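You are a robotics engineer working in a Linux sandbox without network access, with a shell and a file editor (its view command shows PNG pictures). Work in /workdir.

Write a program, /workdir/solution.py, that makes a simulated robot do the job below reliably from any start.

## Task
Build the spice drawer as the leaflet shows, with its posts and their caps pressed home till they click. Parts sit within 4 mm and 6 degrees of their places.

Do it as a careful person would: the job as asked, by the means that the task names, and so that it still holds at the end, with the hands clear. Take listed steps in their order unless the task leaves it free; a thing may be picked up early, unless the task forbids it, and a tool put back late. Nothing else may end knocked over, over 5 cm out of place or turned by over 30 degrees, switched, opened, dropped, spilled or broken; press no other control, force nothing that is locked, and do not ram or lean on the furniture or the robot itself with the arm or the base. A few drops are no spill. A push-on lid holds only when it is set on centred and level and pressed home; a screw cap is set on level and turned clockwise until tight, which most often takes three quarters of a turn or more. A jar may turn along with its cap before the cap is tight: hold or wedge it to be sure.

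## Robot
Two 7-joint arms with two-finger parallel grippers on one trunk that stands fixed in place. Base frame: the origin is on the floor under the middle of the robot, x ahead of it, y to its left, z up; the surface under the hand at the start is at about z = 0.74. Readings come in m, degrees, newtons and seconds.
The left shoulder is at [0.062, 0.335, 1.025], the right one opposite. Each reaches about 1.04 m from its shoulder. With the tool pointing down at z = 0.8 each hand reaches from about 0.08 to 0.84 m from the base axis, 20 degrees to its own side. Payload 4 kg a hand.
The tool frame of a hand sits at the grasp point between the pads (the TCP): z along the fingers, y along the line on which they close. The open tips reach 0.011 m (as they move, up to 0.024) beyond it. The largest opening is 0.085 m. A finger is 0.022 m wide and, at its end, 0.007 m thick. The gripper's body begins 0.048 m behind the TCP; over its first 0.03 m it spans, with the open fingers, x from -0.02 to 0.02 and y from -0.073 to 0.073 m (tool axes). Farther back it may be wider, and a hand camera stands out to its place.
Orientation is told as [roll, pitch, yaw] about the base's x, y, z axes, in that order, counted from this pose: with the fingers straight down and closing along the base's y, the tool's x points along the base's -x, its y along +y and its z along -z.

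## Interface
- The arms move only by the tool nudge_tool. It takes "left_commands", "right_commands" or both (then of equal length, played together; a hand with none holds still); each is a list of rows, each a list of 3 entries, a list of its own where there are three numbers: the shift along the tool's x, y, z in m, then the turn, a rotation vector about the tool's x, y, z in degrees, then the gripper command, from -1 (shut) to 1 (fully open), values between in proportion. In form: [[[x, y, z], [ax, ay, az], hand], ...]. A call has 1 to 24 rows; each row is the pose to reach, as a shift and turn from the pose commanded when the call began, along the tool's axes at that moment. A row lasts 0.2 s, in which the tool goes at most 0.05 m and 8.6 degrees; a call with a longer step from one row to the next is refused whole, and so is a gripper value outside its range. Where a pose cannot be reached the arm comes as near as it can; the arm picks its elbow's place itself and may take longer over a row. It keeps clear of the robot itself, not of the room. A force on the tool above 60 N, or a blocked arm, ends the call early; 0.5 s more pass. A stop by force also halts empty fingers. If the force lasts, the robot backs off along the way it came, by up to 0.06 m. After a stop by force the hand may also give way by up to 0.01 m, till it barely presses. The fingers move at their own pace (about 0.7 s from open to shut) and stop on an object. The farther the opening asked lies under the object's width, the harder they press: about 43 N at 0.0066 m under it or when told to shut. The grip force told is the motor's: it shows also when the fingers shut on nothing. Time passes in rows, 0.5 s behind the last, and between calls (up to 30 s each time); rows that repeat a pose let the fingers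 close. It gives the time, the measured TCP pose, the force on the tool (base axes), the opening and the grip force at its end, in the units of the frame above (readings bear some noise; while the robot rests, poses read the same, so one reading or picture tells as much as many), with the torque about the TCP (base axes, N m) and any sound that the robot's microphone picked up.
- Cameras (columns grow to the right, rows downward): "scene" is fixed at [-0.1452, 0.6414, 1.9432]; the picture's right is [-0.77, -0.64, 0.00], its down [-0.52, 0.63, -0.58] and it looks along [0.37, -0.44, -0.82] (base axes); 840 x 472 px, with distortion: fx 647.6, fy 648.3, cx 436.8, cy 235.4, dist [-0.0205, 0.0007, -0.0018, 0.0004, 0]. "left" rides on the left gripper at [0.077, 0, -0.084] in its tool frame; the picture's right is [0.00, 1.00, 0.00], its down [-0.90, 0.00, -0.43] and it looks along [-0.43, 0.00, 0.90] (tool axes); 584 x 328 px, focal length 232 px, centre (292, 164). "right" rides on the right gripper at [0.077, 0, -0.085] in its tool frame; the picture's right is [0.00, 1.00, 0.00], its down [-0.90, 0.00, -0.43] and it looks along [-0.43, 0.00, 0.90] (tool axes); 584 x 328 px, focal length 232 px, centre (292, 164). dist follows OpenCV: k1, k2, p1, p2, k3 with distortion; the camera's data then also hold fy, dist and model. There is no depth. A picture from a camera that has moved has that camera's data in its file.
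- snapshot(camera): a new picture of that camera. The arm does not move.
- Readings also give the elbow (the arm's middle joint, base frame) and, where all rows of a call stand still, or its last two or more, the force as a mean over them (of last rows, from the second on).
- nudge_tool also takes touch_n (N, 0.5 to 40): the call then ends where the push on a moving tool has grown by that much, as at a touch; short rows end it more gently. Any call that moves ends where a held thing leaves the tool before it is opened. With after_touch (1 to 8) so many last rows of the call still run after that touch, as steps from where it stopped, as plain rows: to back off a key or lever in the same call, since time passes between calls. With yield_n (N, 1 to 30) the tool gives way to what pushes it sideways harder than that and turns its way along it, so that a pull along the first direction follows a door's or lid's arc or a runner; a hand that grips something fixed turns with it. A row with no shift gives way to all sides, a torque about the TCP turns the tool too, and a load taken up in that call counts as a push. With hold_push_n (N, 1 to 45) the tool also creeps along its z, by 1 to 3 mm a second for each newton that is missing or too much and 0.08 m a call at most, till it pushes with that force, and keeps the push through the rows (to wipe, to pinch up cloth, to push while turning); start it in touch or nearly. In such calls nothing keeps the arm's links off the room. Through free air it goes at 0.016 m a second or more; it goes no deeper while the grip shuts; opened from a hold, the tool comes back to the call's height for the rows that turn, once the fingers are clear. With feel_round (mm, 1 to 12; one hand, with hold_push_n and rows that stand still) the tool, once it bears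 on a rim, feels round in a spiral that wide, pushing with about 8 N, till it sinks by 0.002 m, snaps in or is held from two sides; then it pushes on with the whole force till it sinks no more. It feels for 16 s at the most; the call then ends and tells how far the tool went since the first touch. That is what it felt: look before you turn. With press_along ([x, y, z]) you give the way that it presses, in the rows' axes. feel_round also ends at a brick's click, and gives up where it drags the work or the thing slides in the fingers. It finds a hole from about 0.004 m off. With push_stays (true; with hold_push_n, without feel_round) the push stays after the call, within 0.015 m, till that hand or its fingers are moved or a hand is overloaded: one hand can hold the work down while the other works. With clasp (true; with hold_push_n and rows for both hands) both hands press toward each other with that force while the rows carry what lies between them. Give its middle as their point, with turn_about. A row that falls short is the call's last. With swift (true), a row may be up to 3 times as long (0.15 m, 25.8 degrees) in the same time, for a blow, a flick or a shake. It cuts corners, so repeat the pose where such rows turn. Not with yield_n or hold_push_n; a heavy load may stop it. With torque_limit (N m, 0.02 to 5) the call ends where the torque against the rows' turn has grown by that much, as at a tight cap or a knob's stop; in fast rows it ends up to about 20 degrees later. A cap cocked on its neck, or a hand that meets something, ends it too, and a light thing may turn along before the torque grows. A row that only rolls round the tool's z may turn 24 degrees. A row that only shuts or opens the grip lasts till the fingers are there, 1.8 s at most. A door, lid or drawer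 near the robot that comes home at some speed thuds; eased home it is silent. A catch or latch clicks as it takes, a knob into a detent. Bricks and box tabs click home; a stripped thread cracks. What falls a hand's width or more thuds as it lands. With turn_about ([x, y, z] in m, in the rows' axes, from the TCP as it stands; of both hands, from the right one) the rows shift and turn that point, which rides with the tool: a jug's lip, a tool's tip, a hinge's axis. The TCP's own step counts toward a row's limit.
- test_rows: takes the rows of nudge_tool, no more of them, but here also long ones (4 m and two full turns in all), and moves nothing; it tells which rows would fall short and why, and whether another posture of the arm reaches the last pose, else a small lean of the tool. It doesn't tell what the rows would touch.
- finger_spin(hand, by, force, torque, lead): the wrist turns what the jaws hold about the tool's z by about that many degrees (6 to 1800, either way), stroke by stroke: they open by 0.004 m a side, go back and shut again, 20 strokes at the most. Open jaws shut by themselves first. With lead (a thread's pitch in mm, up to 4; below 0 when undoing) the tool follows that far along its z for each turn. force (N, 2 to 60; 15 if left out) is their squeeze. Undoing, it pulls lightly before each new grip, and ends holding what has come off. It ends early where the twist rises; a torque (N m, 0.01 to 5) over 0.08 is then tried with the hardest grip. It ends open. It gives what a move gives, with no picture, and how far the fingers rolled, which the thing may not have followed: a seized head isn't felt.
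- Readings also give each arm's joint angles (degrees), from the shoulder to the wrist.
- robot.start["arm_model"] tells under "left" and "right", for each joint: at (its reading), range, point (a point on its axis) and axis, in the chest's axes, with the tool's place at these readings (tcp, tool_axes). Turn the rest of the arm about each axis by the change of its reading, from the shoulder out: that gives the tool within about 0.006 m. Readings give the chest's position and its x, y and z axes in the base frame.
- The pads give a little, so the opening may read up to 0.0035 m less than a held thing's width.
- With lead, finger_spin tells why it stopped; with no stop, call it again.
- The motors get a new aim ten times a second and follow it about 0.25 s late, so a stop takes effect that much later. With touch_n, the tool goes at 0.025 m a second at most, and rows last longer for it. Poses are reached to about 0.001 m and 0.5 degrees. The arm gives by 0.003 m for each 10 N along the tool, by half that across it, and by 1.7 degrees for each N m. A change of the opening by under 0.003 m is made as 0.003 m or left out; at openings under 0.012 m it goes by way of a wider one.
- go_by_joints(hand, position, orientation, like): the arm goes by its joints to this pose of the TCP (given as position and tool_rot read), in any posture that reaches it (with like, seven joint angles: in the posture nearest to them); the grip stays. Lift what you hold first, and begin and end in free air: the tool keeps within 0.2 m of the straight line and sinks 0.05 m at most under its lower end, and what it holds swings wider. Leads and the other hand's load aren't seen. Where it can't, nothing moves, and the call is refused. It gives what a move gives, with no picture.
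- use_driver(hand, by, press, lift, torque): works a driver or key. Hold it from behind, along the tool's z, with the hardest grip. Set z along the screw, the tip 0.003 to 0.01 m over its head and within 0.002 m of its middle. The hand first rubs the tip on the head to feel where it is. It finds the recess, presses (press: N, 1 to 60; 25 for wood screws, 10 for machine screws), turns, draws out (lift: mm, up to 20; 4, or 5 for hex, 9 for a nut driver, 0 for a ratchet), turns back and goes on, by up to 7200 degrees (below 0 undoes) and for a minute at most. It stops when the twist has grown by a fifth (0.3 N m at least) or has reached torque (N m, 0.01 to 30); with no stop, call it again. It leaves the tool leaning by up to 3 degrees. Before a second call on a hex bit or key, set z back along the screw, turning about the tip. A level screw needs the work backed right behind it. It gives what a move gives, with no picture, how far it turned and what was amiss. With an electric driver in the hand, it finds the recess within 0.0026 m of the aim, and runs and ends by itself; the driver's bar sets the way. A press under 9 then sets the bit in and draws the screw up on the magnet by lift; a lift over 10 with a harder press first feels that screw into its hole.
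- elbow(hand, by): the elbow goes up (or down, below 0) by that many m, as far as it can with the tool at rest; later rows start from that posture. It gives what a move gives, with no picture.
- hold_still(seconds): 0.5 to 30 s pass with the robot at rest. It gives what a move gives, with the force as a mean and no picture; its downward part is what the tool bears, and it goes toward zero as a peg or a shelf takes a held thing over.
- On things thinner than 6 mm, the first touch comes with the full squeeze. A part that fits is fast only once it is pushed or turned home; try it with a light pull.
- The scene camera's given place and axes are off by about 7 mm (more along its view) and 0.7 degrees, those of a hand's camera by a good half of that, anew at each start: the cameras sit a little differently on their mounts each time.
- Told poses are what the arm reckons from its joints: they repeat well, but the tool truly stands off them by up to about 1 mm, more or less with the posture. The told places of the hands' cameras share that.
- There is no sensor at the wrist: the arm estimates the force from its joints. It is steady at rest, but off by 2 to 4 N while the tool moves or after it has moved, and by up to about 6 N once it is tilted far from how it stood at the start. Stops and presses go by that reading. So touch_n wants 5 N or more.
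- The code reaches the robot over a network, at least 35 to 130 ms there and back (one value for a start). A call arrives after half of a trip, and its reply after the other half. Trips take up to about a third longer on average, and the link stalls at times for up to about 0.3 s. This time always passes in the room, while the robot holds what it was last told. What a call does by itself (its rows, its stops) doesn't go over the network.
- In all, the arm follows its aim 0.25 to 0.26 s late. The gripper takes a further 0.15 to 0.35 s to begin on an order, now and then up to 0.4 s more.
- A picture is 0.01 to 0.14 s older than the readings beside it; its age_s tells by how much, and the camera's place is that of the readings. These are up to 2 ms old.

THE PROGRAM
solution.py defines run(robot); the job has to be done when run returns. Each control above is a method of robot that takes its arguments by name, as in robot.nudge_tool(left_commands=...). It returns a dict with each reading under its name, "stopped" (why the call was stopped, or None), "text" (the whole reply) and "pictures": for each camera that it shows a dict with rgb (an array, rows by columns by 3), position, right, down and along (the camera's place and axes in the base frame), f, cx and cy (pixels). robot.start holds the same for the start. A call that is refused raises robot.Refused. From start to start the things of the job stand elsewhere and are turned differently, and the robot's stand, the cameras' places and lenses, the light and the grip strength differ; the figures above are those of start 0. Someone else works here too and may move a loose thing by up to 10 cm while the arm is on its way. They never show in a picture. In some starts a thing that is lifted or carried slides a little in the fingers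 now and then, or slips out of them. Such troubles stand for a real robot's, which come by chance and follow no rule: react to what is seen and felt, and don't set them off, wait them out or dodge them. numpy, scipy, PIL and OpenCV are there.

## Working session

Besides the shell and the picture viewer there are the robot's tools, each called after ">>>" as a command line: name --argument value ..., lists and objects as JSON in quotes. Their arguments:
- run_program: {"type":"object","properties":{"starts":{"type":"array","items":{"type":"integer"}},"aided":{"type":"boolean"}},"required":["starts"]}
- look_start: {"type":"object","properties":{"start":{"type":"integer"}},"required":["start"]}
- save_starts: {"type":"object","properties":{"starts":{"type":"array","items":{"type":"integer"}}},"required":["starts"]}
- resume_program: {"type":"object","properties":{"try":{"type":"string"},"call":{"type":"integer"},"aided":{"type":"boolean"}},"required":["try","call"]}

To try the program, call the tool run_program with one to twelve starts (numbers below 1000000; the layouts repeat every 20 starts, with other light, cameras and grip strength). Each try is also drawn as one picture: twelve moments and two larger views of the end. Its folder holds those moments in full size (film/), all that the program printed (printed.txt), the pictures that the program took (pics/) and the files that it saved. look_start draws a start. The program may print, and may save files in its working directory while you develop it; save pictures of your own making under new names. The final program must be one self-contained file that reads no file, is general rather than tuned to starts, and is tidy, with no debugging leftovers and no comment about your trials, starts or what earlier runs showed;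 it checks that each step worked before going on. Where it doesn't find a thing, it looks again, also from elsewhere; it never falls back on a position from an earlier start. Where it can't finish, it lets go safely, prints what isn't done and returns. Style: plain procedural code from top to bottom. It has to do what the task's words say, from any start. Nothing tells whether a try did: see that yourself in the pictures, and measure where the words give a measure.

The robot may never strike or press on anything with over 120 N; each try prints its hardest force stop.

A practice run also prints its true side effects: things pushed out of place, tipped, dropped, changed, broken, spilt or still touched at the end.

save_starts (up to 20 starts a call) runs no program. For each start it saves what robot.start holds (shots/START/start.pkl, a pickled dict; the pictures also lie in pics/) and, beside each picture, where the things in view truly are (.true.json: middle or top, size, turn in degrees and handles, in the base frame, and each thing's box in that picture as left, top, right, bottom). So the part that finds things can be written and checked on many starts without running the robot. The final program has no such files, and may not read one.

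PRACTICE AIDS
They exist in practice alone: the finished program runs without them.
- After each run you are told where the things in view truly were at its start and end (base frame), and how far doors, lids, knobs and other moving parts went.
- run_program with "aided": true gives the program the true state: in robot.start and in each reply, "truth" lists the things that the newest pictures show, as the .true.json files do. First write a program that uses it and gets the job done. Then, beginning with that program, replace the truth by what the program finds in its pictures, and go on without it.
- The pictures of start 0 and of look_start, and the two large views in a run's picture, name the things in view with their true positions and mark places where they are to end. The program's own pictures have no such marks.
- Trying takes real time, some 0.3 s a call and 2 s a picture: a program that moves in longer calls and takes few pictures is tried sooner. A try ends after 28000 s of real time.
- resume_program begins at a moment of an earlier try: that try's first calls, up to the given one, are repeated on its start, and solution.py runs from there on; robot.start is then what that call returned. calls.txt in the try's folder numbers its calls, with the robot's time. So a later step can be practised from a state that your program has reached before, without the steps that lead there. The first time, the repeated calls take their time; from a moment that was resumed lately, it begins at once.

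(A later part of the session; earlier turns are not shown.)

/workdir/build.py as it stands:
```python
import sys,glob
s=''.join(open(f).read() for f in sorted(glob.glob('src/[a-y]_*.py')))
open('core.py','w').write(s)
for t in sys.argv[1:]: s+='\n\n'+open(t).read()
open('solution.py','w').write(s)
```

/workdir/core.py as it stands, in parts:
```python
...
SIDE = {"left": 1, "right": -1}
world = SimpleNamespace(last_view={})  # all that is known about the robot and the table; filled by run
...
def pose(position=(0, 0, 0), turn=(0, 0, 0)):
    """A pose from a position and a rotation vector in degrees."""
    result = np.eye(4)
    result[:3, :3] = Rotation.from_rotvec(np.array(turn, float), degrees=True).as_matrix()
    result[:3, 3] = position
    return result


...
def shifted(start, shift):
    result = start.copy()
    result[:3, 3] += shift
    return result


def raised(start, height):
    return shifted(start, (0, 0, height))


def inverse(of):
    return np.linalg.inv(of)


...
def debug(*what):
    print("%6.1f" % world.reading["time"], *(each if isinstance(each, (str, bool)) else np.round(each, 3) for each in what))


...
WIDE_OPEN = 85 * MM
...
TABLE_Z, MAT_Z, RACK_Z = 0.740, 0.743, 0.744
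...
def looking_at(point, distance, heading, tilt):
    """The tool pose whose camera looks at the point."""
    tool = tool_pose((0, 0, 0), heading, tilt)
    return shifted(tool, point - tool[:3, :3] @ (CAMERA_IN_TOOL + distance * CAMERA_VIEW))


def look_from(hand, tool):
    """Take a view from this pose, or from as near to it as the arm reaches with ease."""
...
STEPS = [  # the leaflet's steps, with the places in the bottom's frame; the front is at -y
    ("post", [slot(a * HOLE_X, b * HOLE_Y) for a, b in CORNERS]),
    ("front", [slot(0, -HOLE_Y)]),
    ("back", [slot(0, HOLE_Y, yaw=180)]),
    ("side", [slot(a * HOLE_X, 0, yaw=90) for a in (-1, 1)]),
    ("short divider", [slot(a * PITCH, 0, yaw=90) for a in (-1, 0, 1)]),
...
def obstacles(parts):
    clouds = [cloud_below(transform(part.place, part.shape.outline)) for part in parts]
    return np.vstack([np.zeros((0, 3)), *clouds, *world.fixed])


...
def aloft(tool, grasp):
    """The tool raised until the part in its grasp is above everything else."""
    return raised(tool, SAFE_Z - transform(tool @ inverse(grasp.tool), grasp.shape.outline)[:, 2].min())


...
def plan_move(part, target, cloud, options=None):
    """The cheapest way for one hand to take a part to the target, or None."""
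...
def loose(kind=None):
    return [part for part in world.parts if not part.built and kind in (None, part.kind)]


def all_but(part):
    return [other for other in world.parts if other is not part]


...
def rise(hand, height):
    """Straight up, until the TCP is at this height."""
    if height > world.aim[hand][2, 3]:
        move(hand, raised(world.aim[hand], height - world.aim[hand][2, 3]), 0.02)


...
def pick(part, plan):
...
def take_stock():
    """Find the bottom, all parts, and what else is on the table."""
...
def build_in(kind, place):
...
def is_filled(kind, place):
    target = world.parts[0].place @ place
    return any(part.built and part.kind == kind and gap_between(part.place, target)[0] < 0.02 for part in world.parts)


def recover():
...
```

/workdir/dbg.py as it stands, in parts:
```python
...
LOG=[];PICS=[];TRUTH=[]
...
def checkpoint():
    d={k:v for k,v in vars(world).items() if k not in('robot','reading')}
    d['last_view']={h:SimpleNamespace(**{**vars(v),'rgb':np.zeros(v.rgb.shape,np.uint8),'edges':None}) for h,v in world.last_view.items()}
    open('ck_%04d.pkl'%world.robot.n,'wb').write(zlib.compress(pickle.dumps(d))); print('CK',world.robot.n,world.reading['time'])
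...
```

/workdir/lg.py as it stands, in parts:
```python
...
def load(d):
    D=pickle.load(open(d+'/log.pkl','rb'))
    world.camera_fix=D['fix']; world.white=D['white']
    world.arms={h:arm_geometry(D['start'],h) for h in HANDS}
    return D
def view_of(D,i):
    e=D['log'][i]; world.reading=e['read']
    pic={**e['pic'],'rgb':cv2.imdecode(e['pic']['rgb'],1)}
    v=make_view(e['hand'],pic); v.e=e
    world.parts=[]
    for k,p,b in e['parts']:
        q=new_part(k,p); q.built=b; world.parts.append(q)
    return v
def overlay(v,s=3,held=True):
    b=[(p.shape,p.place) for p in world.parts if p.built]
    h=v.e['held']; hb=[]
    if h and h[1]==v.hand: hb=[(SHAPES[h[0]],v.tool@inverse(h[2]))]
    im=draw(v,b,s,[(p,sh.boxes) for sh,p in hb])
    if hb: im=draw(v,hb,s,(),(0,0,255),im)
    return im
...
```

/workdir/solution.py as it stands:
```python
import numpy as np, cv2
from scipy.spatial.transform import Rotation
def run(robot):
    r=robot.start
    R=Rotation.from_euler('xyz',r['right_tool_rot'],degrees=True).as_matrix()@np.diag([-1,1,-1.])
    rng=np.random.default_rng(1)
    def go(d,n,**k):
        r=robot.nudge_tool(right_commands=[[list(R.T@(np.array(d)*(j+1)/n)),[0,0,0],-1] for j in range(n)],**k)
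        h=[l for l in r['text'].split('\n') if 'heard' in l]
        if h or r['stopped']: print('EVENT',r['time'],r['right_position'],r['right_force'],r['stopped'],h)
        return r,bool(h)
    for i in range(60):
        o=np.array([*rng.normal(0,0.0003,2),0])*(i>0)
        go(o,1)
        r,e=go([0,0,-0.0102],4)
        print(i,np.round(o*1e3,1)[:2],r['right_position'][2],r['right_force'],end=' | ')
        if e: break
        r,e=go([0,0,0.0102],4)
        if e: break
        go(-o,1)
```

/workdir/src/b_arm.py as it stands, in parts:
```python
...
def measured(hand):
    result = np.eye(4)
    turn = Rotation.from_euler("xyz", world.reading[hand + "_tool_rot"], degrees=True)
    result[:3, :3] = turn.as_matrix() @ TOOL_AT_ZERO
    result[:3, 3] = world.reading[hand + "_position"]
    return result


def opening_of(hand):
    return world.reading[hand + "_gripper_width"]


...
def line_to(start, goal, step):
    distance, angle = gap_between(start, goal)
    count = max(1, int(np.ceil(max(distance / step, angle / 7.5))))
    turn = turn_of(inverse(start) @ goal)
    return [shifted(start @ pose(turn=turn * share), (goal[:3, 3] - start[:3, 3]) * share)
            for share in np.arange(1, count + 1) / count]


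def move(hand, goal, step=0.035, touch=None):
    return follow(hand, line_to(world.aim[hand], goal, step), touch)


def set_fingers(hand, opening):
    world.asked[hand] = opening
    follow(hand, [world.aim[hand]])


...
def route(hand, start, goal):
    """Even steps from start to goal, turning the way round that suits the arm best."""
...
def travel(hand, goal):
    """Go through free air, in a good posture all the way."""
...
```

>>> resume_program --try "014_start65" --call 162 --aided true

```text
start 65: the program ran to its end; ended at 433 s after 114 calls; force stops 0; side effects: sd bottom is still touched; sd post2 is still touched; picture: runs/017_start65/film.png
truly, at the start (base frame, m): drawer bottom middle [0.659, 0.016, 0.751], turned 2.0 degrees; drawer front middle [0.615, 0.168, 0.777], turned 0.0 degrees; drawer back middle [0.615, 0.228, 0.777], turned -180.0 degrees; drawer side middle [0.695, -0.265, 0.777], turned 0.0 degrees; long rail middle [0.615, 0.335, 0.747], turned 0.0 degrees; short rail middle [0.451, 0.202, 0.747], turned -94.0 degrees; drawer side middle [0.695, -0.31, 0.777], turned 0.0 degrees; long rail middle [0.655, 0.472, 0.747], turned 1.0 degrees; short rail middle [0.439, -0.182, 0.747], turned -83.0 degrees; short divider middle [0.695, -0.355, 0.773], turned 0.0 degrees; short divider middle [0.695, -0.4, 0.773], turned 0.0 degrees; short divider middle [0.695, -0.445, 0.773], turned 0.0 degrees; long divider middle [0.615, 0.28, 0.773], turned 0.0 degrees; corner post middle [0.555, -0.27, 0.796], turned -90.0 degrees; corner post middle [0.555, -0.33, 0.796], turned -90.0 degrees; corner post middle [0.555, -0.39, 0.796], turned -90.0 degrees
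truly, at the end (base frame, m): drawer bottom middle [0.266, 0.027, 0.748], turned -3.0 degrees; drawer front middle [0.615, 0.168, 0.777], turned 0.0 degrees; drawer back middle [0.615, 0.228, 0.777], turned -180.0 degrees; drawer side middle [0.695, -0.265, 0.777], turned 0.0 degrees; long rail middle [0.615, 0.335, 0.747], turned 0.0 degrees; short rail middle [0.451, 0.202, 0.747], turned -94.0 degrees; drawer side middle [0.695, -0.31, 0.777], turned 0.0 degrees; long rail middle [0.655, 0.472, 0.747], turned 1.0 degrees; short rail middle [0.439, -0.182, 0.747], turned -83.0 degrees; short divider middle [0.695, -0.355, 0.773], turned 0.0 degrees; long divider middle [0.615, 0.28, 0.773], turned 0.0 degrees; corner post middle [0.398, -0.065, 0.796], turned 177.0 degrees; corner post middle [0.778, 0.105, 0.812], turned -178.0 degrees; corner post middle [0.555, -0.45, 0.796], turned -90.0 degrees; post cap middle [0.493, -0.228, 0.747], turned -169.0 degrees; leaflet middle [0.964, 0.004, 0.873], turned -96.0 degrees
0 [0. 0.] 0.8429 [0.5, 2.0, -1.7] | 1 [ 0.1 -0.4] 0.8459 [-1.1, 0.2, -1.1] | 2 [0.3 0.1] 0.8456 [0.6, -0.5, -0.7] | 3 [-0.2  0.2] 0.8509 [-1.1, -2.4, 5.3] | 4 [0.1 0.1] 0.8505 [-1.5, -1.1, 5.8] | 5 [0.  0.2] 0.8506 [-1.1, -0.5, 4.3] | 6 [-0.2 -0. ] 0.8506 [-2.8, -1.3, 6.2] | 7 [-0.1  0.2] 0.8454 [1.1, 0.0, -0.7] | 8 [ 0.  -0.1] 0.8449 [0.3, 0.1, -1.6] | 9 [-0.2 -0.1] 0.8446 [0.5, -0.9, -0.2] | 10 [ 0.  -0.1] 0.8453 [-0.7, 0.5, -0.5] | 11 [0.4 0.3] 0.8506 [-2.0, -1.3, 5.3] | 12 [-0.8 -0.6] 0.8456 [0.4, 0.1, -1.0] | 13 [-0.1 -0.1] 0.8453 [1.4, 1.5, -1.1] | 14 [0.1 0.1] 0.8453 [1.1, -0.6, -2.6] | 15 [ 0.6 -0.3] 0.8459 [1.3, 0.9, -1.1] | 16 [-0.1  0.6] 0.8457 [1.9, -2.2, -1.0] | 17 [0.2 0.2] 0.8508 [-1.5, -2.1, 4.6] | 18 [-0.2 -0.5] 0.8455 [0.6, -0.3,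 -0.3] | 19 [0.1 0. ] 0.8454 [1.4, -0.2, -0.5] | 20 [-0.4 -0.2] 0.8453 [0.5, -0.3, -0.5] | 21 [-0.  -0.3] 0.8453 [0.3, -0.1, -1.5] | 22 [-0.  0.] 0.845 [1.1, 0.1, -0.6] | 23 [ 0.  -0.2] 0.8456 [0.8, -0.8, -0.8] | 24 [0.2 0.3] 0.8506 [-0.8, -1.3, 5.3] | 25 [ 0.1 -0.2] 0.8506 [-2.1, -0.6, 5.1] | 26 [ 0.2 -0.2] 0.8452 [0.7, -0.3, -0.1] | 27 [ 0.3 -0.3] 0.8452 [0.5, -0.8, -1.4] | EVENT 432.5 [0.7917, 0.1047, 0.8461] [0.6, -0.3, -1.2] None ['heard: thud']
28 [ 0.3 -0. ] 0.8461 [0.6, -0.3, -1.2] |
```

```bash
cd /workdir; cat > tr.py <<'EOF'
# truth history of things: tr.py RUN name-substring
import pickle,sys,numpy as np
D=pickle.load(open(sys.argv[1]+'/log.pkl','rb')); seen=[]
for e in D['log']:
    for t in e['truth'] or []:
        if any(s in t['name'] for s in sys.argv[2:]):
            c=np.array(t['centre'])
            if c[2]>0.86: continue
            if not any(n==t['name'] and np.abs(c-p).max()<0.0015 and abs(y-t['yaw'])<1.5 for n,p,y in seen):
                seen.append((t['name'],c,t['yaw'])); print(e['read']['time'],e['hand'],t['name'],t['centre'],t['yaw'],t['tilt'])
EOF
python3 tr.py runs/014_start71 bottom 'drawer back' 'drawer front'; sed -n '/ BUILD back/,/BUILD side/p' runs/014_start71/debug.txt | cut -c1-150; awk '$2>=1050' runs/014_start71/replies.txt | cut -c1-200
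```

```text
14.0 right drawer bottom [0.688, -0.031, 0.751] -82.0 0
14.0 right drawer front [0.615, 0.168, 0.777] 0.0 0
14.0 right drawer back [0.615, 0.228, 0.777] -180.0 0
488.1 left drawer front [0.621, 0.168, 0.777] 0.0 0
537.8 left drawer front [0.596, -0.044, 0.792] -82.0 0
602.4 left drawer back [0.771, -0.019, 0.792] 98.0 0
819.0 right drawer front [0.595, -0.046, 0.792] -82.0 0
1104.8 left drawer bottom [0.682, -0.084, 0.751] -90.0 0
1104.8 left drawer front [0.588, -0.085, 0.792] -90.0 0
1104.8 left drawer back [0.765, -0.084, 0.792] 90.0 0
 546.6 BUILD back left 2.288 [0.61 0.23] to [ 0.77 -0.02] heading 0.026 tilt 35.0 [42.66 -0.   75.17] 0.022 0.022
 556.6   confirm back 0.724 192 [0.02 0.2  0.  ]
 558.2   confirm back 0.708 312 [0.04 0.04 0.  ]
 563.3   confirm back 0.694 432 [-0.17 -0.13  0.  ]
 568.3   gripped 6.0 [-0.31 -0.12  0.6 ] [-0.07 -0.2   0.1 ] [ 1.4  0.4 -0.4]
 581.7   watch 1.113 [ 0.66 -0.16  0.95]
 590.0   drawer left 0.617 593 [-0.12 -0.42 -0.  ] [ 0.   -0.    0.06]
 590.0   drawer right 0.655 513 [ 0.8   0.01 -0.15] [-0.02 -0.01 -0.14]
 590.0   hold 0.767 249 [ 0.47 -0.04  0.31] [0.1  0.09 0.02]
 590.0   hold 0.783 332 [-0.04  0.18 -0.08] [-0.02  0.02  0.01]
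 591.9   drawer left 0.613 610 [-0.04 -0.12 -0.  ] [ 0.   -0.   -0.01]
 591.9   drawer right 0.63 513 [ 0.83  0.18 -0.17] [-0.02 -0.01 -0.12]
 591.9   hold 0.801 246 [ 0.14 -0.04 -0.11] [0.06 0.02 0.01]
 591.9   hold 0.807 331 [-0.04  0.22 -0.09] [-0.04  0.02  0.02]
 593.6   line
 594.8   sunk -0.053 [ 0.   1.  -1.5] [-0.13 -0.06  0.09]
 594.8   drawer left 0.625 614 [-0.21  0.28 -0.  ] [ 0.   -0.    0.03]
 594.8   drawer right 0.654 512 [ 1.02 -0.08 -0.14] [-0.01 -0.01 -0.14]
 594.8   hold 0.743 249 [-0.16 -0.13  0.4 ] [ 0.01 -0.   -0.02]
 594.8   hold 0.771 332 [-0.02  0.22 -0.08] [-0.05  0.01 -0.01]
 594.8   level 85.5 -0.053 0.678
 602.4   sunk 1.458 [-0.9  1.7  1.7] [-0.33 -0.22  0.17]
 602.4   drawer left 0.746 299 [-0.35  3.73  0.  ] [0.   0.   0.03]
 602.4   drawer right 0.602 455 [ 1.4  -3.9  -0.21] [-0.01 -0.   -0.2 ]
 602.4   hold 0.531 239 [ 0.51 -0.11 -0.28] [0.11 0.05 0.  ]
 602.4   hold 0.649 305 [-0.51 -0.13 -1.69] [-0.16 -1.22 -0.11]
 602.4   level 0.0 1.458 3.577
 605.5   drawer left 0.614 614 [ 0.78 -3.65 -0.  ] [ 0.   -0.   -0.06]
 605.5   drawer right 0.637 513 [ 0.61 -0.22 -0.12] [-0.   -0.   -0.11]
 605.5   hold 0.794 252 [ 0.01 -0.1   1.22] [0.05 1.09 0.  ]
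 605.5   hold 0.798 336 [0.13 0.13 0.14] [-0.02  0.18  0.08]
 607.0   drawer left 0.634 612 [ 0.   -0.06 -0.  ] [ 0.   -0.   -0.01]
 607.0   drawer right 0.632 513 [ 0.63 -0.12 -0.17] [-0.01 -0.01 -0.11]
 607.0   hold 0.81 248 [-0.43  0.    0.48] [ 0.05 -0.1   0.04]
 607.0   hold 0.801 332 [ 0.    0.18 -0.03] [-0.05  0.02  0.02]
 608.4   line
 609.8   sunk -0.689 [ 0.4  0.2 -1.2] [ 0.06 -0.18  0.07]
 609.8   drawer left 0.651 614 [-0.18 -0.18 -0.  ] [ 0.   -0.   -0.01]
 609.8   drawer right 0.635 512 [ 0.75  0.11 -0.1 ] [-0.01 -0.   -0.09]
 609.8   hold 0.74 250 [ 0.33 -0.15 -0.04] [ 0.05  0.01 -0.03]
 609.8   hold 0.76 334 [-0.06  0.26 -0.12] [-0.04  0.01  0.  ]
 609.8   level 85.5 -0.689 1.503
 617.6   sunk 1.153 [ 0.1  0.5 -0.1] [-0.11 -0.15  0.23]
 617.6   drawer left 0.748 321 [-0.36  3.15  0.  ] [ 0.    0.   -0.23]
 617.6   drawer right 0.623 451 [ 1.26 -3.17 -0.22] [-0.02  0.    0.1 ]
 617.6   hold 0.758 215 [-2.45 -0.07  0.69] [0.01 1.11 0.06]
 617.6   hold 0.741 301 [-0.33 -0.11 -0.26] [ 0.12 -0.59 -0.17]
 617.6   level 0.0 1.153 3.897
 620.7   drawer left 0.633 607 [ 0.06 -3.27 -0.  ] [ 0.   -0.    0.32]
 620.7   drawer right 0.634 513 [ 1.09  0.21 -0.1 ] [-0.01 -0.   -0.19]
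 620.7   hold 0.794 247 [ 2.82 -0.35 -0.49] [-0.03 -0.55  0.06]
 620.7   hold 0.787 333 [0.04 0.19 0.01] [-0.09  0.07  0.07]
 622.2   line
 623.6   sunk -1.679 [ 1.9  0.  -2. ] [ 0.12 -0.16  0.08]
 623.6   drawer left 0.651 613 [ 0.18  0.17 -0.  ] [ 0.   -0.   -0.05]
 623.6   drawer right 0.653 513 [ 0.84  0.06 -0.03] [-0.02 -0.   -0.13]
 623.6   hold 0.755 249 [ 0.25 -0.01  0.05] [ 0.07  0.11 -0.04]
 623.6   hold 0.763 333 [-0.07  0.28 -0.14] [-0.01  0.01 -0.01]
 623.6   level 85.5 -1.679 2.689
 631.2   sunk 1.633 [2.7 0.5 0.7] [-0.03 -0.33  0.27]
 631.2   drawer left 0.754 321 [-0.49  4.02  0.  ] [-0.    0.    0.14]
 631.2   drawer right 0.631 455 [ 1.33 -3.98 -0.15] [-0.01  0.   -0.26]
 631.2   hold 0.544 239 [ 0.34 -0.1   0.12] [0.08 0.07 0.01]
 631.2   hold 0.637 325 [-0.2   0.1  -0.17] [-0.03 -0.03 -0.08]
 631.2   level 0.0 1.633 1.679
 635.6   drawer left 0.645 783 [ 0.32 -3.8  -0.  ] [ 0.   -0.   -0.12]
 635.6   drawer right 0.64 453 [ 1.09 -0.18 -0.17] [-0.01 -0.   -0.16]
 635.6   placed back 0.569 385 [-4.35  0.22 -0.02] [-0.    0.   -0.19] [-4.03  0.04  0.44]
CK 392 643.3
 643.3 BUILD side right 1.398 [ 0.69 -0.27] to [ 0.71 -0.17] heading 0.164 tilt 15.0 [-2.37 -0.   60.27] 0.014 0.022
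709 1051.0 nudge left [0.6837, 0.0004, 0.8339] [-0.1, 0.3, -0.2] [-0.04, -0.14, 0.09] 0.0048 43.7 
712 1053.8 nudge left [0.6839, -0.0, 0.8115] [-0.2, -0.1, 1.4] [0.25, 0.04, 0.21] 0.0048 43.2 
715 1055.8 nudge left [0.6838, -0.0001, 0.8107] [0.4, -0.3, -0.7] [0.03, 0.03, 0.05] 0.0207 0.0 
716 1057.6 nudge left [0.6835, -0.0002, 0.923] [-0.3, 1.0, -2.2] [-0.15, -0.16, -0.02] 0.0207 0.1 
719 1060.2 go_by right [0.5477, -0.3077, 0.9767] [0.1, -1.1, 0.3] [0.04, -0.07, 0.13] 0.0207 0.1 
720 1062.5 go_by right [0.4388, -0.4042, 1.0283] [-0.4, -0.1, -0.4] [-0.03, -0.16, 0.08] 0.0207 0.1 
721 1064.7 go_by right [0.3297, -0.5006, 1.0801] [-0.1, -0.9, 0.8] [0.1, 0.01, 0.04] 0.0207 0.1 
722 1066.4 nudge left [0.6837, 0.0001, 0.9226] [-0.7, 0.6, -0.8] [-0.07, -0.15, -0.01] 0.0299 0.0 
723 1069.3 go_by left [0.66, 0.1423, 0.9201] [-0.1, -1.6, -1.8] [0.3, -0.3, 0.06] 0.0299 0.1 
724 1074.8 go_by left [0.636, 0.2832, 0.9181] [1.4, -1.2, -0.5] [0.2, -0.03, 0.07] 0.0299 0.1 
726 1076.2 go_by left [0.6413, 0.3639, 0.8973] [2.0, -0.3, -0.7] [0.17, 0.01, 0.19] 0.0299 0.1 
728 1081.3 nudge left [0.6421, 0.3628, 0.7884] [1.7, -0.7, 0.1] [0.15, 0.19, 0.24] 0.0299 0.0 
730 1082.3 nudge left [0.6422, 0.363, 0.7887] [1.7, -0.7, 0.3] [0.16, 0.21, 0.24] 0.0299 0.2 
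731 1083.7 nudge left [0.6425, 0.3632, 0.776] [1.2, 1.1, -0.5] [-0.03, -0.01, 0.07] 0.0299 0.1 
732 1084.9 nudge left [0.6425, 0.363, 0.7681] [2.7, -0.5, -2.0] [0.11, 0.01, 0.33] 0.0299 0.0 
733 1086.3 nudge left [0.6426, 0.363, 0.768] [2.8, -0.3, -1.7] [0.1, 0.07, 0.32] 0.014 45.5 
734 1088.2 nudge left [0.6422, 0.3628, 0.8981] [1.0, -0.7, -2.3] [0.18, -0.19, -0.02] 0.014 45.5 
735 1092.8 go_by left [0.7076, 0.179, 0.8981] [0.4, -0.3, -1.2] [0.02, 0.03, 0.07] 0.014 45.9 
736 1097.1 go_by left [0.772, -0.0062, 0.8981] [-0.1, 0.7, -1.7] [-0.18, 0.05, -0.04] 0.014 46.1 
737 1099.8 go_by right [0.4113, -0.3537, 1.0425] [-0.5, -1.5, -0.2] [0.12, -0.18, 0.04] 0.0207 0.1 
738 1102.4 go_by right [0.4922, -0.2065, 1.0047] [0.6, -0.5, 1.0] [0.03, 0.01, 0.12] 0.0207 0.0 
739 1104.8 go_by right [0.5741, -0.0606, 0.967] [-1.1, -0.4, 1.0] [-0.16, -0.3, 0.18] 0.0207 0.1 
```

View /workdir/runs/014_start71/film.png

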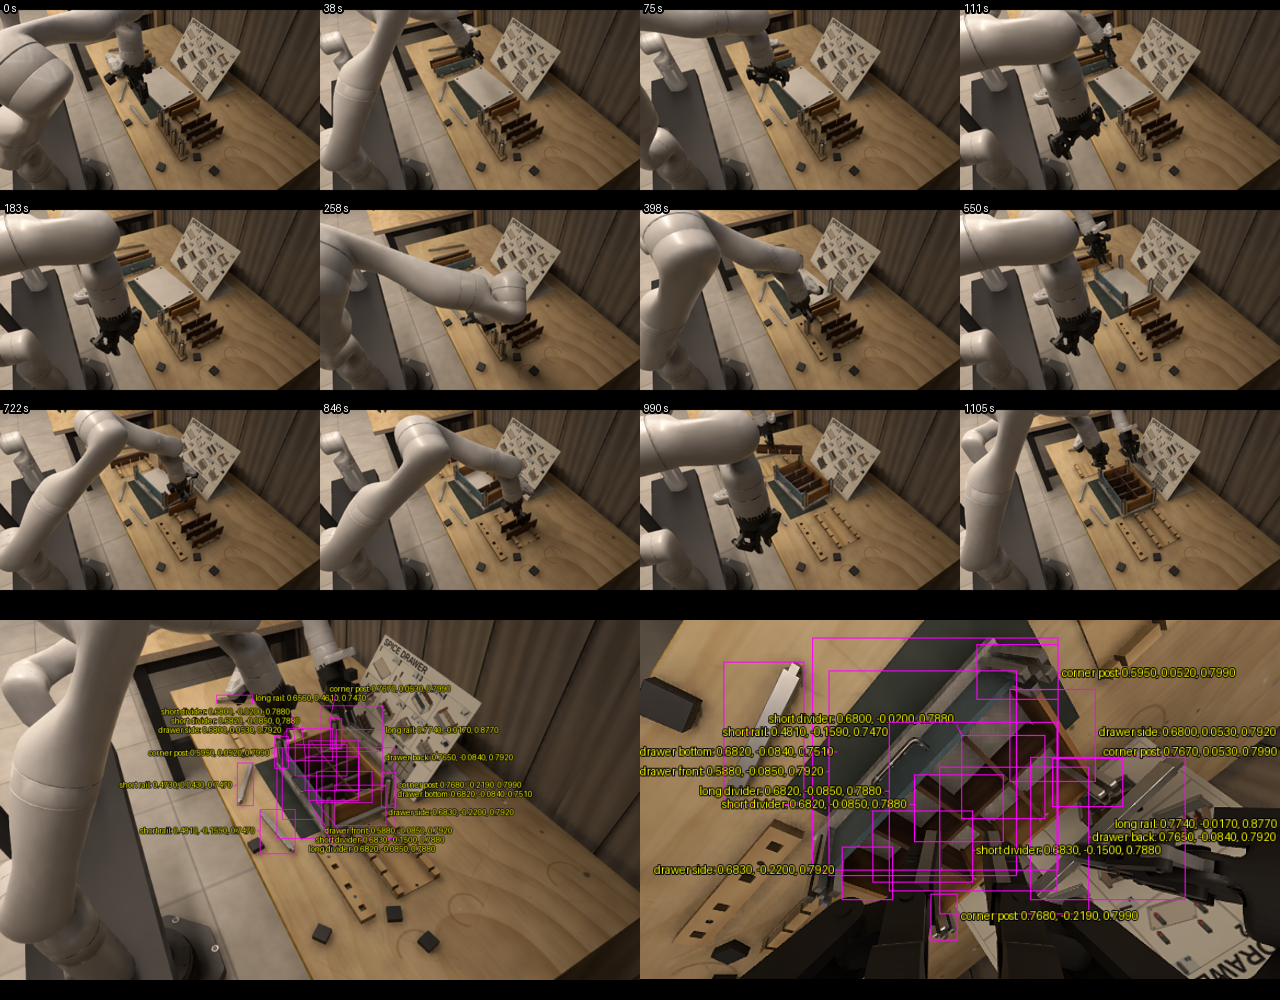

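```bash
cd /workdir; export OMP_NUM_THREADS=1 OPENBLAS_NUM_THREADS=1; python3 build.py dbg.py; cat off.py | head -60; cat > t30.py <<'EOF'
from lg import *
D=load('runs/014_start71'); i=[i for i,e in enumerate(D['log']) if abs(e['read']['time']-602.4)<0.06][0]
v=view_of(D,i); a=overlay(v,2)
v=view_of(D,i+1); b=overlay(v,2)
cv2.imwrite('o.png',np.vstack([a,b]))
EOF
python3 t30.py
```

```text
import pickle,glob,time,sys
from core import *
np.set_printoptions(precision=3,suppress=True,linewidth=170)
def load(d):
    D=pickle.load(open(d+'/log.pkl','rb'))
    world.camera_fix={h:np.eye(4) for h in HANDS}
    world.arms={h:arm_geometry(D['start'],h) for h in HANDS}
    V=[];truth={}
    for e in D['log']:
        world.reading=e['read']; v=make_view(e['hand'],e['pic']); v.tag=e['tag']; V.append(v)
        for t in e['read'].get('truth',[]): truth[(t['name'],tuple(np.round(t['centre'],2)))]=t
    for t in D['start'].get('truth',[]): truth[(t['name'],tuple(np.round(t['centre'],2)))]=t
    for t in layout_truth(int(d.split('start')[-1])): truth[(t['name'],tuple(np.round(t['centre'],2)))]=t
    return V,list(truth.values())
def layout_truth(n):
    import json
    o=[]
    for f in glob.glob(f'shots/{n%20}/**/*.true.json',recursive=True):
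        j=json.load(open(f)); o+=j if isinstance(j,list) else j['things']
    return o
KIND={'drawer bottom':'bottom','drawer front':'front','drawer back':'back','drawer side':'side','corner post':'post','post cap':'cap'}
def tpose(t):
    k=KIND.get(t['name'],t['name']); 
    if k not in SHAPES: k='cap' if 'cap' in k else None
    if k is None: return None,None
    s=SHAPES[k]; P=flat_pose(*t['centre'],t['yaw'])
    return k,P@pose(-(s.low+s.high)/2)
def draw(v,bodies,s=2,blockers=(),col=(0,255,0),im=None):
    if im is None: im=cv2.resize((255*(v.rgb[:,:,::-1]/255)**0.75).astype(np.uint8),None,fx=s,fy=s,interpolation=cv2.INTER_CUBIC)
    if bodies:
        p,d=visible_edges(v,bodies,list(blockers))
        for q in project(v,p)[0]: cv2.circle(im,tuple(int(round(c*16)) for c in ((q+.5)*s-.5)),12,col,-1,cv2.LINE_AA,4)
    return im
from vis0 import tile
```

View /workdir/o.png

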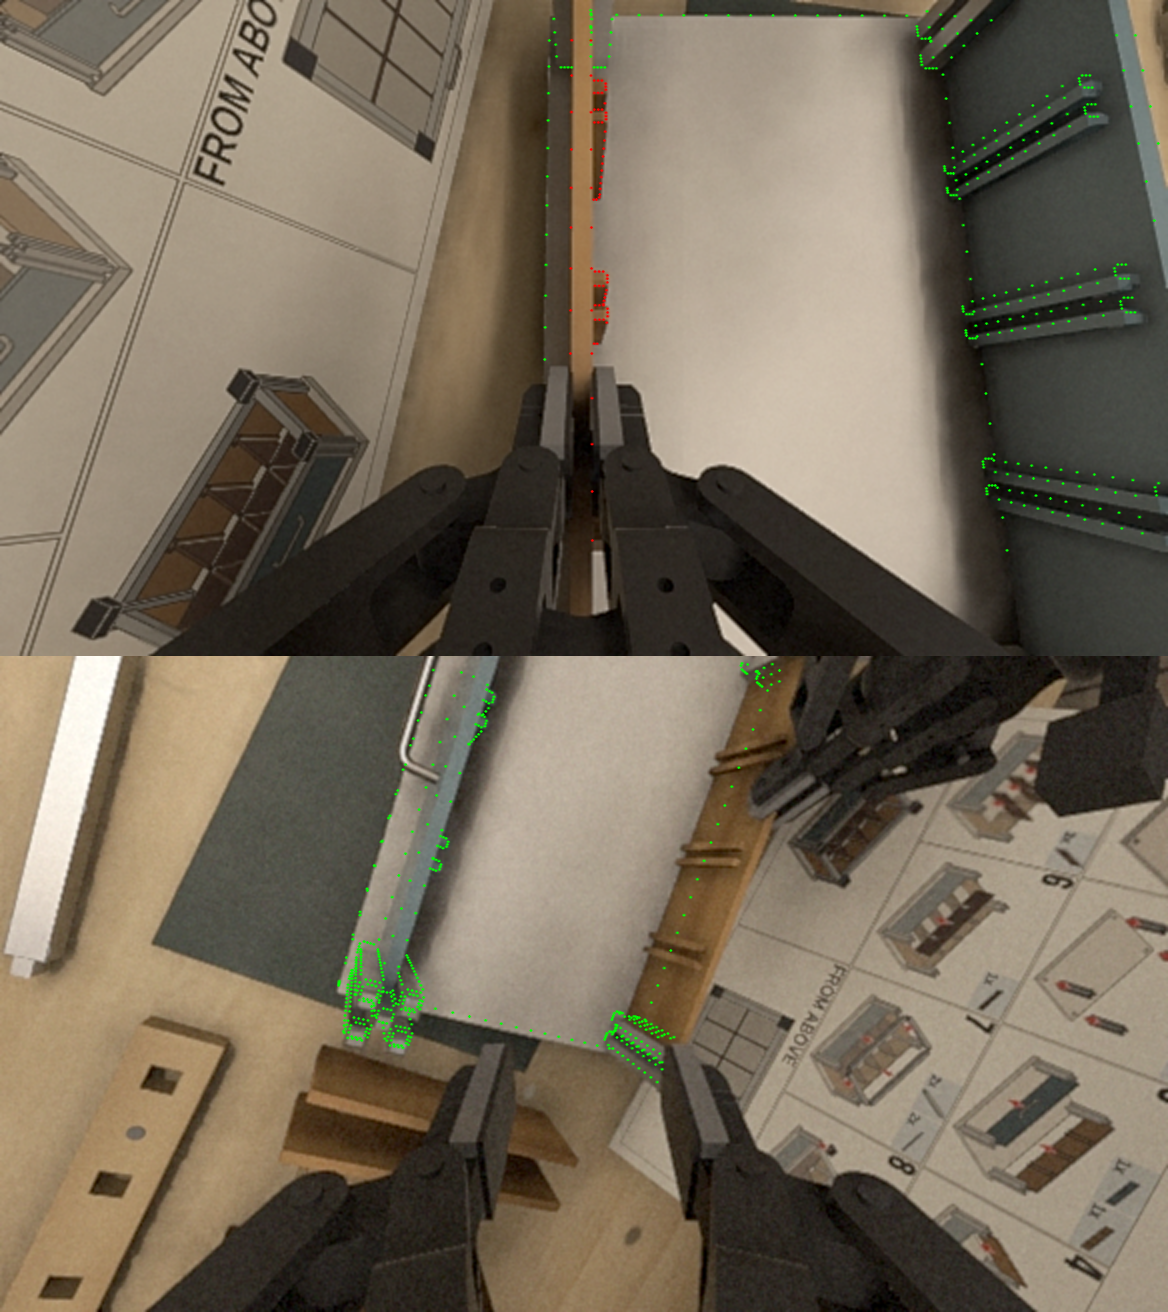

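```bash
cd /workdir; sed -n '/ BUILD front/,/BUILD back/p' runs/014_start71/debug.txt | cut -c1-150; awk '$2>=470 && $2<=490' runs/014_start71/replies.txt | cut -c1-200
```

```text
 445.6 BUILD front left 0.472 [0.61 0.18] to [ 0.6  -0.04] heading 0.066 tilt 15.0 [28.66  0.   71.27] 0.022 0.022
 467.6   confirm front 0.723 188 [-0.36 -0.27  0.  ]
 469.0   confirm front 0.729 321 [-0.01  0.1   0.  ]
 474.1   confirm front 0.741 410 [-0.06 -0.03  0.  ]
 479.5   gripped 6.0 [-0.04 -0.35  0.37] [ 0.05 -0.1   0.2 ] [0.5 0.4 0.7]
   !! 277 481.0 stopped in row 5 (left hand): the held thing left the tool; the commanded pose is now the measured one []
 481.0 TROUBLE the fingers do not hold the part
 495.2   confirm front 0.664 643 [ 6.45  0.33 -0.  ]
 495.2   confirm back 0.732 664 [0.11 0.23 0.  ]
 495.2   confirm long divider 0.852 365 [-0.33  0.12 -0.  ]
CK 289 495.2
 495.2 BUILD front left 0.472 [0.62 0.18] to [ 0.6  -0.04] heading 0.247 tilt 15.0 [28.66  0.   71.27] 0.022 0.022
 500.1   confirm front 0.707 188 [-0.19 -0.58 -0.  ]
 501.6   confirm front 0.707 321 [0.05 0.28 0.  ]
 506.6   confirm front 0.725 414 [-0.08  0.05  0.  ]
 511.9   gripped 6.0 [-0.33 -0.06  0.19] [-0.13  0.2   0.1 ] [ 1.1 -0.3  0.1]
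 520.4   watch 1.657 [ 0.53 -0.28  0.97]
 525.7   drawer left 0.735 415 [ 0.33  0.45 -0.  ] [-0.  0.  0.]
 525.7   drawer right 0.693 610 [-0.65 -0.37 -0.44] [ 0.    0.01 -0.01]
 525.7   hold 0.859 85 [-0.34  0.31  0.06] [ 0.22 -0.04 -0.04]
 525.7   hold 0.863 131 [ 0.21  0.26 -0.07] [0.13 0.03 0.03]
 527.3   drawer left 0.752 428 [-0.29 -0.04  0.  ] [-0.  0.  0.]
 527.3   drawer right 0.688 571 [-0.35 -0.28 -0.55] [ 0.01  0.01 -0.  ]
 527.3   hold 0.864 81 [-0.64  0.03 -0.8 ] [0.1  0.06 0.04]
 527.3   hold 0.857 126 [ 0.65 -0.46  0.4 ] [ 0.07 -0.05 -0.06]
 528.9   line
 530.1   sunk 0.386 [-0.2  0.7 -0.1] [-0.17 -0.12  0.13]
 530.1   drawer left 0.76 425 [ 0.3  -0.11  0.  ] [-0.    0.    0.03]
 530.1   drawer right 0.666 530 [-0.62 -0.2  -0.43] [ 0.01  0.01 -0.05]
 530.1   hold 0.822 73 [-0.18  0.12  0.37] [0.11 0.04 0.01]
 530.1   hold 0.867 120 [ 0.19  0.27 -0.09] [-0.02  0.02  0.03]
 530.1   level 85.5 0.386 1.279
 537.8   sunk 0.973 [ 0.1  0.3 -0.5] [-0.07 -0.14  0.1 ]
 537.8   drawer left 0.8 155 [-0.2   0.04 -0.  ] [0.   0.   0.05]
 537.8   drawer right 0.685 482 [-0.39 -0.18 -0.42] [ 0.01  0.02 -0.17]
 537.8   hold 0.933 45 [1.83 0.1  0.07] [0.08 0.01 0.01]
 537.8   hold 0.722 79 [ 0.53  0.03 -0.14] [ 0.07 -0.11 -0.06]
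 537.8   level 0.0 0.973 2.581
 541.5   drawer left 0.735 584 [ 0.1  -0.03  0.  ] [-0.    0.   -0.06]
 541.5   drawer right 0.707 638 [-0.54 -0.18 -0.48] [-0.    0.02 -0.07]
 541.5   placed front 0.735 204 [ 3.94 -0.42  0.15] [ 0.   -0.    0.12] [ 2.17  0.85 -0.1 ]
CK 325 546.6
 546.6 BUILD back left 2.288 [0.61 0.23] to [ 0.77 -0.02] heading 0.026 tilt 35.0 [42.66 -0.   75.17] 0.022 0.022
271 474.1 nudge left [0.6427, 0.1753, 0.8446] [0.0, 0.4, -0.8] [0.01, -0.05, -0.04] 0.0216 0.1 
273 475.1 nudge left [0.643, 0.1753, 0.845] [0.1, 0.6, -0.9] [-0.02, -0.05, -0.04] 0.0216 0.1 
274 476.9 nudge left [0.6431, 0.1754, 0.8225] [1.2, 0.6, 0.7] [-0.02, 0.11, 0.14] 0.0216 0.0 
275 478.1 nudge left [0.6431, 0.1758, 0.8149] [1.5, 0.5, 0.6] [-0.02, 0.11, 0.14] 0.0216 0.1 
276 479.5 nudge left [0.6431, 0.1758, 0.8149] [0.5, 0.4, 0.7] [0.12, -0.07, 0.09] 0.006 45.0 
277 481.0 nudge left [0.6424, 0.1758, 0.8936] [1.3, -0.3, -0.5] [0.03, 0.16, 0.1] 0.0 37.1 stopped in row 5 (left hand): the held thing left the tool; the commanded pose is now the measured one
278 482.2 nudge left [0.6426, 0.1757, 0.8937] [1.3, -0.6, -0.1] [0.07, 0.17, 0.11] 0.04 0.0 
279 483.6 nudge left [0.6425, 0.176, 0.9701] [0.0, 0.3, -0.8] [-0.03, -0.13, -0.08] 0.04 0.1 
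280 484.4 go_by right [0.3299, -0.5, 1.08] [0.1, -0.5, -0.3] [-0.12, -0.14, 0.13] 0.0405 0.1 
281 486.0 nudge left [0.6424, 0.1761, 0.9693] [-0.1, 0.4, -0.8] [-0.05, -0.14, -0.1] 0.0851 0.0 
282 488.1 go_by left [0.545, 0.1216, 0.9502] [0.9, 0.1, -0.6] [0.12, 0.14, -0.01] 0.0851 0.1 
```

```bash
cd /workdir; python3 tr.py runs/014_start64 'long divider'; awk '$2>=900 && $2<=920' runs/014_start64/replies.txt | cut -c1-200; python3 tr.py runs/014_start74 'divider' 'long rail' | cut -c1-100;  awk '($2>=697 && $2<=701) || ($2>=959 && $2<=963) || ($2>=1079 && $2<=1090)' runs/014_start74/replies.txt | cut -c1-200; python3 tr.py runs/014_start65 post | tail -8; python3 tr.py runs/014_start63 'long rail';  python3 tr.py runs/014_start69 'short rail'
```

```text
11.9 right long divider [0.515, 0.28, 0.773] 0.0 0
921.8 left long divider [0.513, 0.249, 0.791] -9.0 0
569 901.2 go_by left [0.5466, 0.2797, 0.921] [-0.2, -2.6, 0.7] [0.45, -0.23, 0.0] 0.0221 0.1 
571 905.4 nudge left [0.5461, 0.2794, 0.8366] [-0.1, 0.1, 1.5] [0.13, -0.02, 0.14] 0.0221 0.0 
573 906.3 nudge left [0.5466, 0.2796, 0.8373] [0.0, -0.2, 1.8] [0.17, 0.0, 0.14] 0.0221 0.0 
574 908.6 nudge left [0.5461, 0.28, 0.8025] [0.1, -1.2, 3.2] [0.39, 0.1, 0.11] 0.0221 0.0 
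575 909.8 nudge left [0.5462, 0.2796, 0.7952] [0.2, -1.1, 1.3] [0.28, -0.02, 0.25] 0.0221 0.1 
576 911.1 nudge left [0.5463, 0.2797, 0.7956] [1.3, -0.8, 2.8] [0.37, 0.35, 0.08] 0.0053 45.4 
577 913.1 nudge left [0.546, 0.2802, 0.9215] [1.4, -1.2, 0.8] [0.13, 0.16, -0.07] 0.0048 45.3 
578 914.5 go_by left [0.5473, 0.2206, 0.9215] [0.5, -1.9, -0.3] [0.39, -0.1, 0.03] 0.0 39.0 stopped (left hand): the held thing left the tool; the commanded pose is now the measured one heard: thud
579 915.8 nudge left [0.5481, 0.2218, 0.921] [-0.6, -1.8, 0.1] [0.26, -0.15, 0.0] 0.0401 0.1 
580 917.0 nudge left [0.5485, 0.2222, 0.9699] [0.0, -0.5, -0.8] [0.15, -0.16, -0.05] 0.0401 0.2 
581 917.7 go_by right [0.3302, -0.4996, 1.0799] [0.8, -1.1, 0.4] [0.13, 0.01, 0.17] 0.0209 0.0 
582 919.3 nudge left [0.5484, 0.222, 0.9698] [0.0, -0.6, -0.8] [0.17, -0.16, -0.05] 0.0852 0.0 
13.3 right long rail [0.472, 0.382, 0.747] 12.0 0
13.3 right long rail [0.619, 0.498, 0.747] 176.0 0
13.3 right short divider [0.595, -0.305, 0.773] 0.0 0
13.3 right short divider [0.595, -0.35, 0.773] 0.0 0
13.3 right short divider [0.595, -0.395, 0.773] 0.0 0
13.3 right long divider [0.515, 0.33, 0.773] 0.0 0
708.2 right short divider [0.593, -0.305, 0.773] 0.0 0
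758.9 right short divider [0.599, 0.015, 0.846] -74.0 0
760.7 right short divider [0.599, 0.015, 0.841] -74.0 0
765.8 right short divider [0.6, 0.014, 0.788] -74.0 0
823.6 right short divider [0.537, -0.004, 0.847] -74.0 1
825.5 right short divider [0.537, -0.004, 0.841] -74.0 1
830.5 right short divider [0.537, -0.004, 0.788] -74.0 0
888.3 right short divider [0.474, -0.022, 0.848] -74.0 0
890.2 right short divider [0.474, -0.021, 0.841] -74.0 0
895.9 right short divider [0.475, -0.021, 0.788] -74.0 0
969.9 left long divider [0.514, 0.331, 0.783] 0.0 6
1044.2 left long divider [0.536, -0.004, 0.847] 16.0 0
1046.1 left long divider [0.537, -0.004, 0.839] 16.0 0
1049.3 left long divider [0.536, -0.004, 0.81] 16.0 0
1052.1 left long divider [0.537, -0.003, 0.788] 16.0 0
1095.3 left long rail [0.606, 0.256, 0.769] -175.0 8
1163.1 left long rail [0.56, -0.086, 0.851] 16.0 0
1165.6 left long rail [0.56, -0.085, 0.832] 16.0 0
1237.3 left long rail [0.609, 0.256, 0.772] -176.0 11
426 697.6 nudge right [0.5929, -0.3053, 0.7949] [-0.5, 1.2, 1.8] [-0.06, -0.3, -0.01] 0.022 0.0 
427 698.8 nudge right [0.5931, -0.3052, 0.795] [-0.2, 1.2, 2.0] [-0.06, -0.26, 0.0] 0.0047 36.1 
428 700.2 nudge right [0.5935, -0.3057, 0.8823] [-1.4, -0.6, -0.4] [0.12, -0.31, 0.01] 0.0 30.9 stopped in row 5 (right hand): the held thing left the tool; the commanded pose is now the measured one
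594 959.0 nudge left [0.5472, 0.33, 0.7947] [-0.6, -1.0, 1.9] [0.17, -0.08, 0.14] 0.022 0.0 
595 960.3 nudge left [0.5473, 0.3301, 0.7952] [-0.4, -1.1, 2.3] [0.19, -0.01, 0.12] 0.0047 35.6 
596 961.9 nudge left [0.5463, 0.3299, 0.8818] [0.3, 1.0, -1.5] [-0.17, 0.04, -0.1] 0.0 30.7 stopped in row 5 (left hand): the held thing left the tool; the commanded pose is now the measured one
675 1080.0 nudge left [0.6137, 0.4984, 0.768] [0.1, -0.6, 1.2] [0.13, 0.15, 0.17] 0.0301 0.1 
676 1081.4 nudge left [0.6136, 0.4984, 0.768] [0.3, -0.4, 1.4] [0.11, 0.23, 0.17] 0.0139 37.9 
677 1083.3 nudge left [0.6133, 0.4985, 0.8989] [-0.6, -0.8, -1.8] [0.13, -0.17, -0.02] 0.0139 37.6 
678 1086.2 go_by left [0.5941, 0.3032, 0.8981] [-0.6, 0.2, -1.5] [0.11, -0.01, -0.08] 0.0139 37.8 
679 1087.7 go_by left [0.5959, 0.2373, 0.8967] [0.2, -4.3, 0.2] [0.52, 0.28, 0.14] 0.0 30.4 stopped (left hand): the held thing left the tool; the commanded pose is now the measured one heard: thud
680 1089.7 nudge left [0.5956, 0.237, 0.8979] [0.7, -1.1, 0.7] [0.2, 0.25, 0.05] 0.04 0.1 
13.2 right corner post [0.555, -0.33, 0.796] -90.0 0
13.2 right corner post [0.555, -0.39, 0.796] -90.0 0
228.4 right corner post [0.798, -0.066, 0.819] -178.0 0
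246.1 right corner post [0.798, -0.065, 0.799] -178.0 0
305.9 right corner post [0.793, 0.105, 0.82] -178.0 1
314.7 right corner post [1.129, -0.347, 0.796] -90.0 0
314.7 right corner post [0.957, -0.348, 0.796] -89.0 0
403.1 right corner post [0.464, -0.251, 0.752] -4.0 90
10.8 right long rail [0.456, 0.648, 0.747] 46.0 0
10.8 right long rail [0.56, 0.491, 0.747] -177.0 0
945.5 left long rail [0.544, 0.608, 0.747] 46.0 0
1012.8 left long rail [0.612, 0.098, 0.852] -90.0 0
1015.4 left long rail [0.612, 0.098, 0.832] -90.0 0
12.6 right short rail [0.502, 0.091, 0.747] -90.0 0
12.6 right short rail [0.475, -0.118, 0.747] -65.0 0
200.1 right short rail [0.494, 0.004, 0.747] -89.0 0
```

View /workdir/runs/014_start64/film.png

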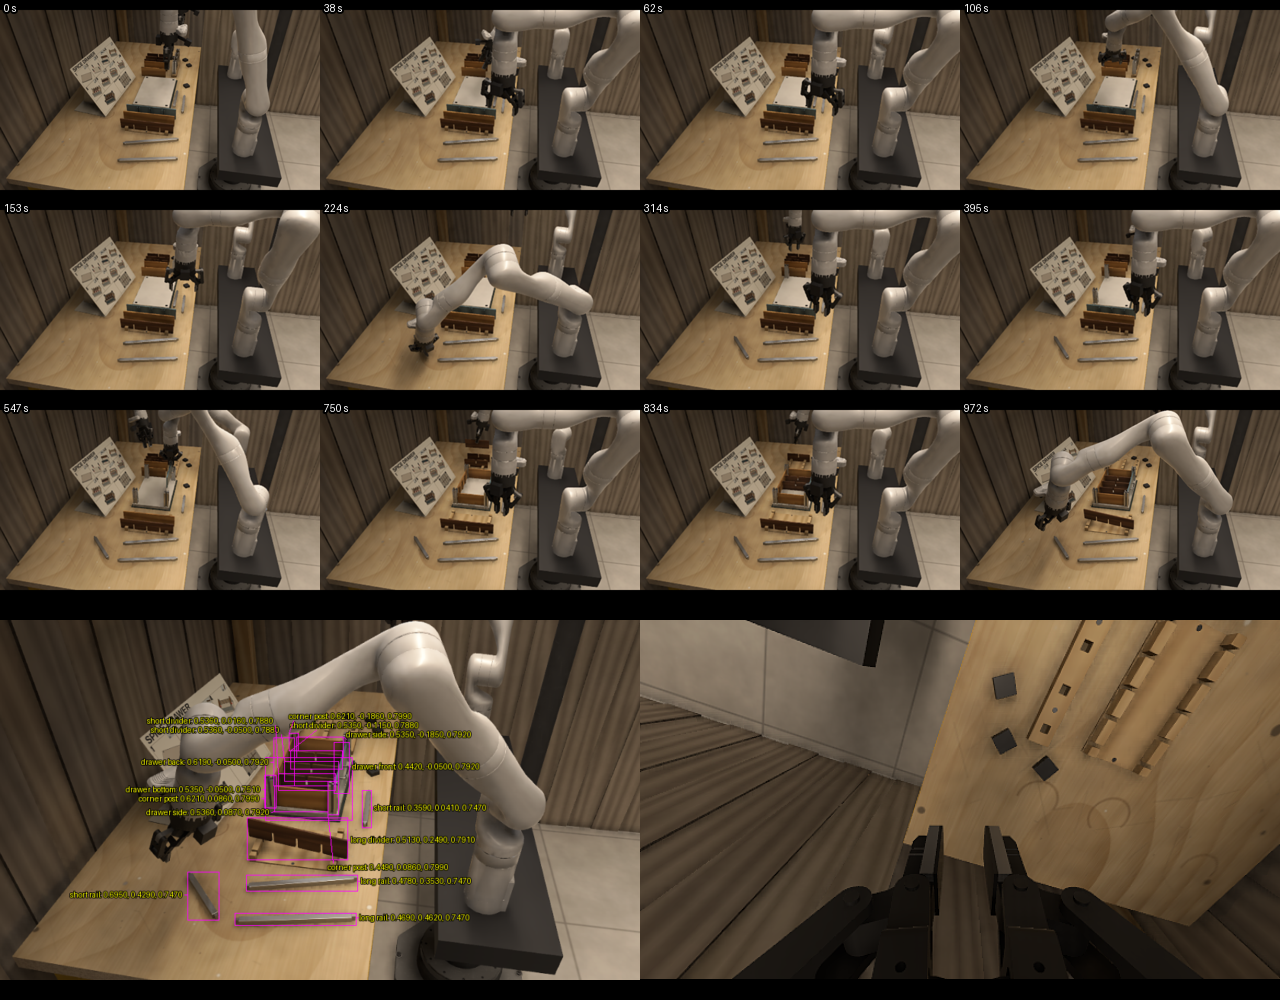

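```bash
cd /workdir
cat > drop.py <<'EOF'
DROPS=[]
def ring(hand,spot):
    down=looking_at(np.zeros(3),0.3,-30*SIDE[hand],25)
    views=[look_from(hand,shifted(down,spot))]
    for b in np.radians(range(0,360,60)):
        views.append(look_from(hand,shifted(pose(turn=(20*np.cos(b),20*np.sin(b),0))@down,spot)))
    return views
def job():
    rng=np.random.default_rng(int(abs(world.reading['left_position'][0]*1e4+world.reading['right_position'][1]*1e6)))
    take_stock(); world.site=world.parts[0].place
    slots=[(k,p) for k,ps in STEPS for p in sorted(ps,key=lambda place: -(world.site @ place)[0, 3])]
    stage=rng.choice([0,2,4,4,6,8,11,12,14,16]); debug('STAGE',stage)
    try:
        for k,p in slots[:stage]: build_in(k,p)
    except Trouble as t:
        debug('TROUBLE',str(t))
        if world.held and opening_of(world.busy)>0.002: return
        recover()
    n=0
    for k,p in slots:
        if is_filled(k,p) or n>=8: continue
        target=world.parts[0].place@p
        plans=[(plan,part) for part in loose(k) if (plan:=plan_move(part,target,obstacles(all_but(part))))]
        if not plans: continue
        plan,part=min(plans,key=lambda e:e[0].cost); hand=plan.hand
        try:
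            pick(part,plan)
            goal=aloft(target@plan.turn@plan.grasp.tool,plan.grasp); start=world.aim[hand]
            f=rng.uniform(-0.2,1)
            if f<0: move(hand,raised(start,-0.085))
            else:
                steps=route(hand,start,goal); i=min(int(f*len(steps)),len(steps)-1)
                a=([start]+steps)[i]; line=line_to(a,steps[i],0.01)
                travel(hand,line[int((f*len(steps)-i)*(len(line)-1))])
        except Trouble as t:
            debug('TROUBLE',str(t)); f=9
        at=measured(hand)@inverse(plan.grasp.tool)
        set_fingers(hand,0.07); world.held=None; world.parts=all_but(part); n+=1
        rise(hand,0.97); set_fingers(hand,WIDE_OPEN)
        first=len(PICS); ring(hand,np.array([*at[:2,3],TABLE_Z]))
        LOG.append(dict(tag='drop',kind=k,at=at,f=f,first=first,last=len(PICS),fixed=list(world.fixed)))
        debug('DROP',k,f,at[:3,3]); checkpoint()
EOF
python3 build.py dbg.py drop.py
```

```text
(no output)
```

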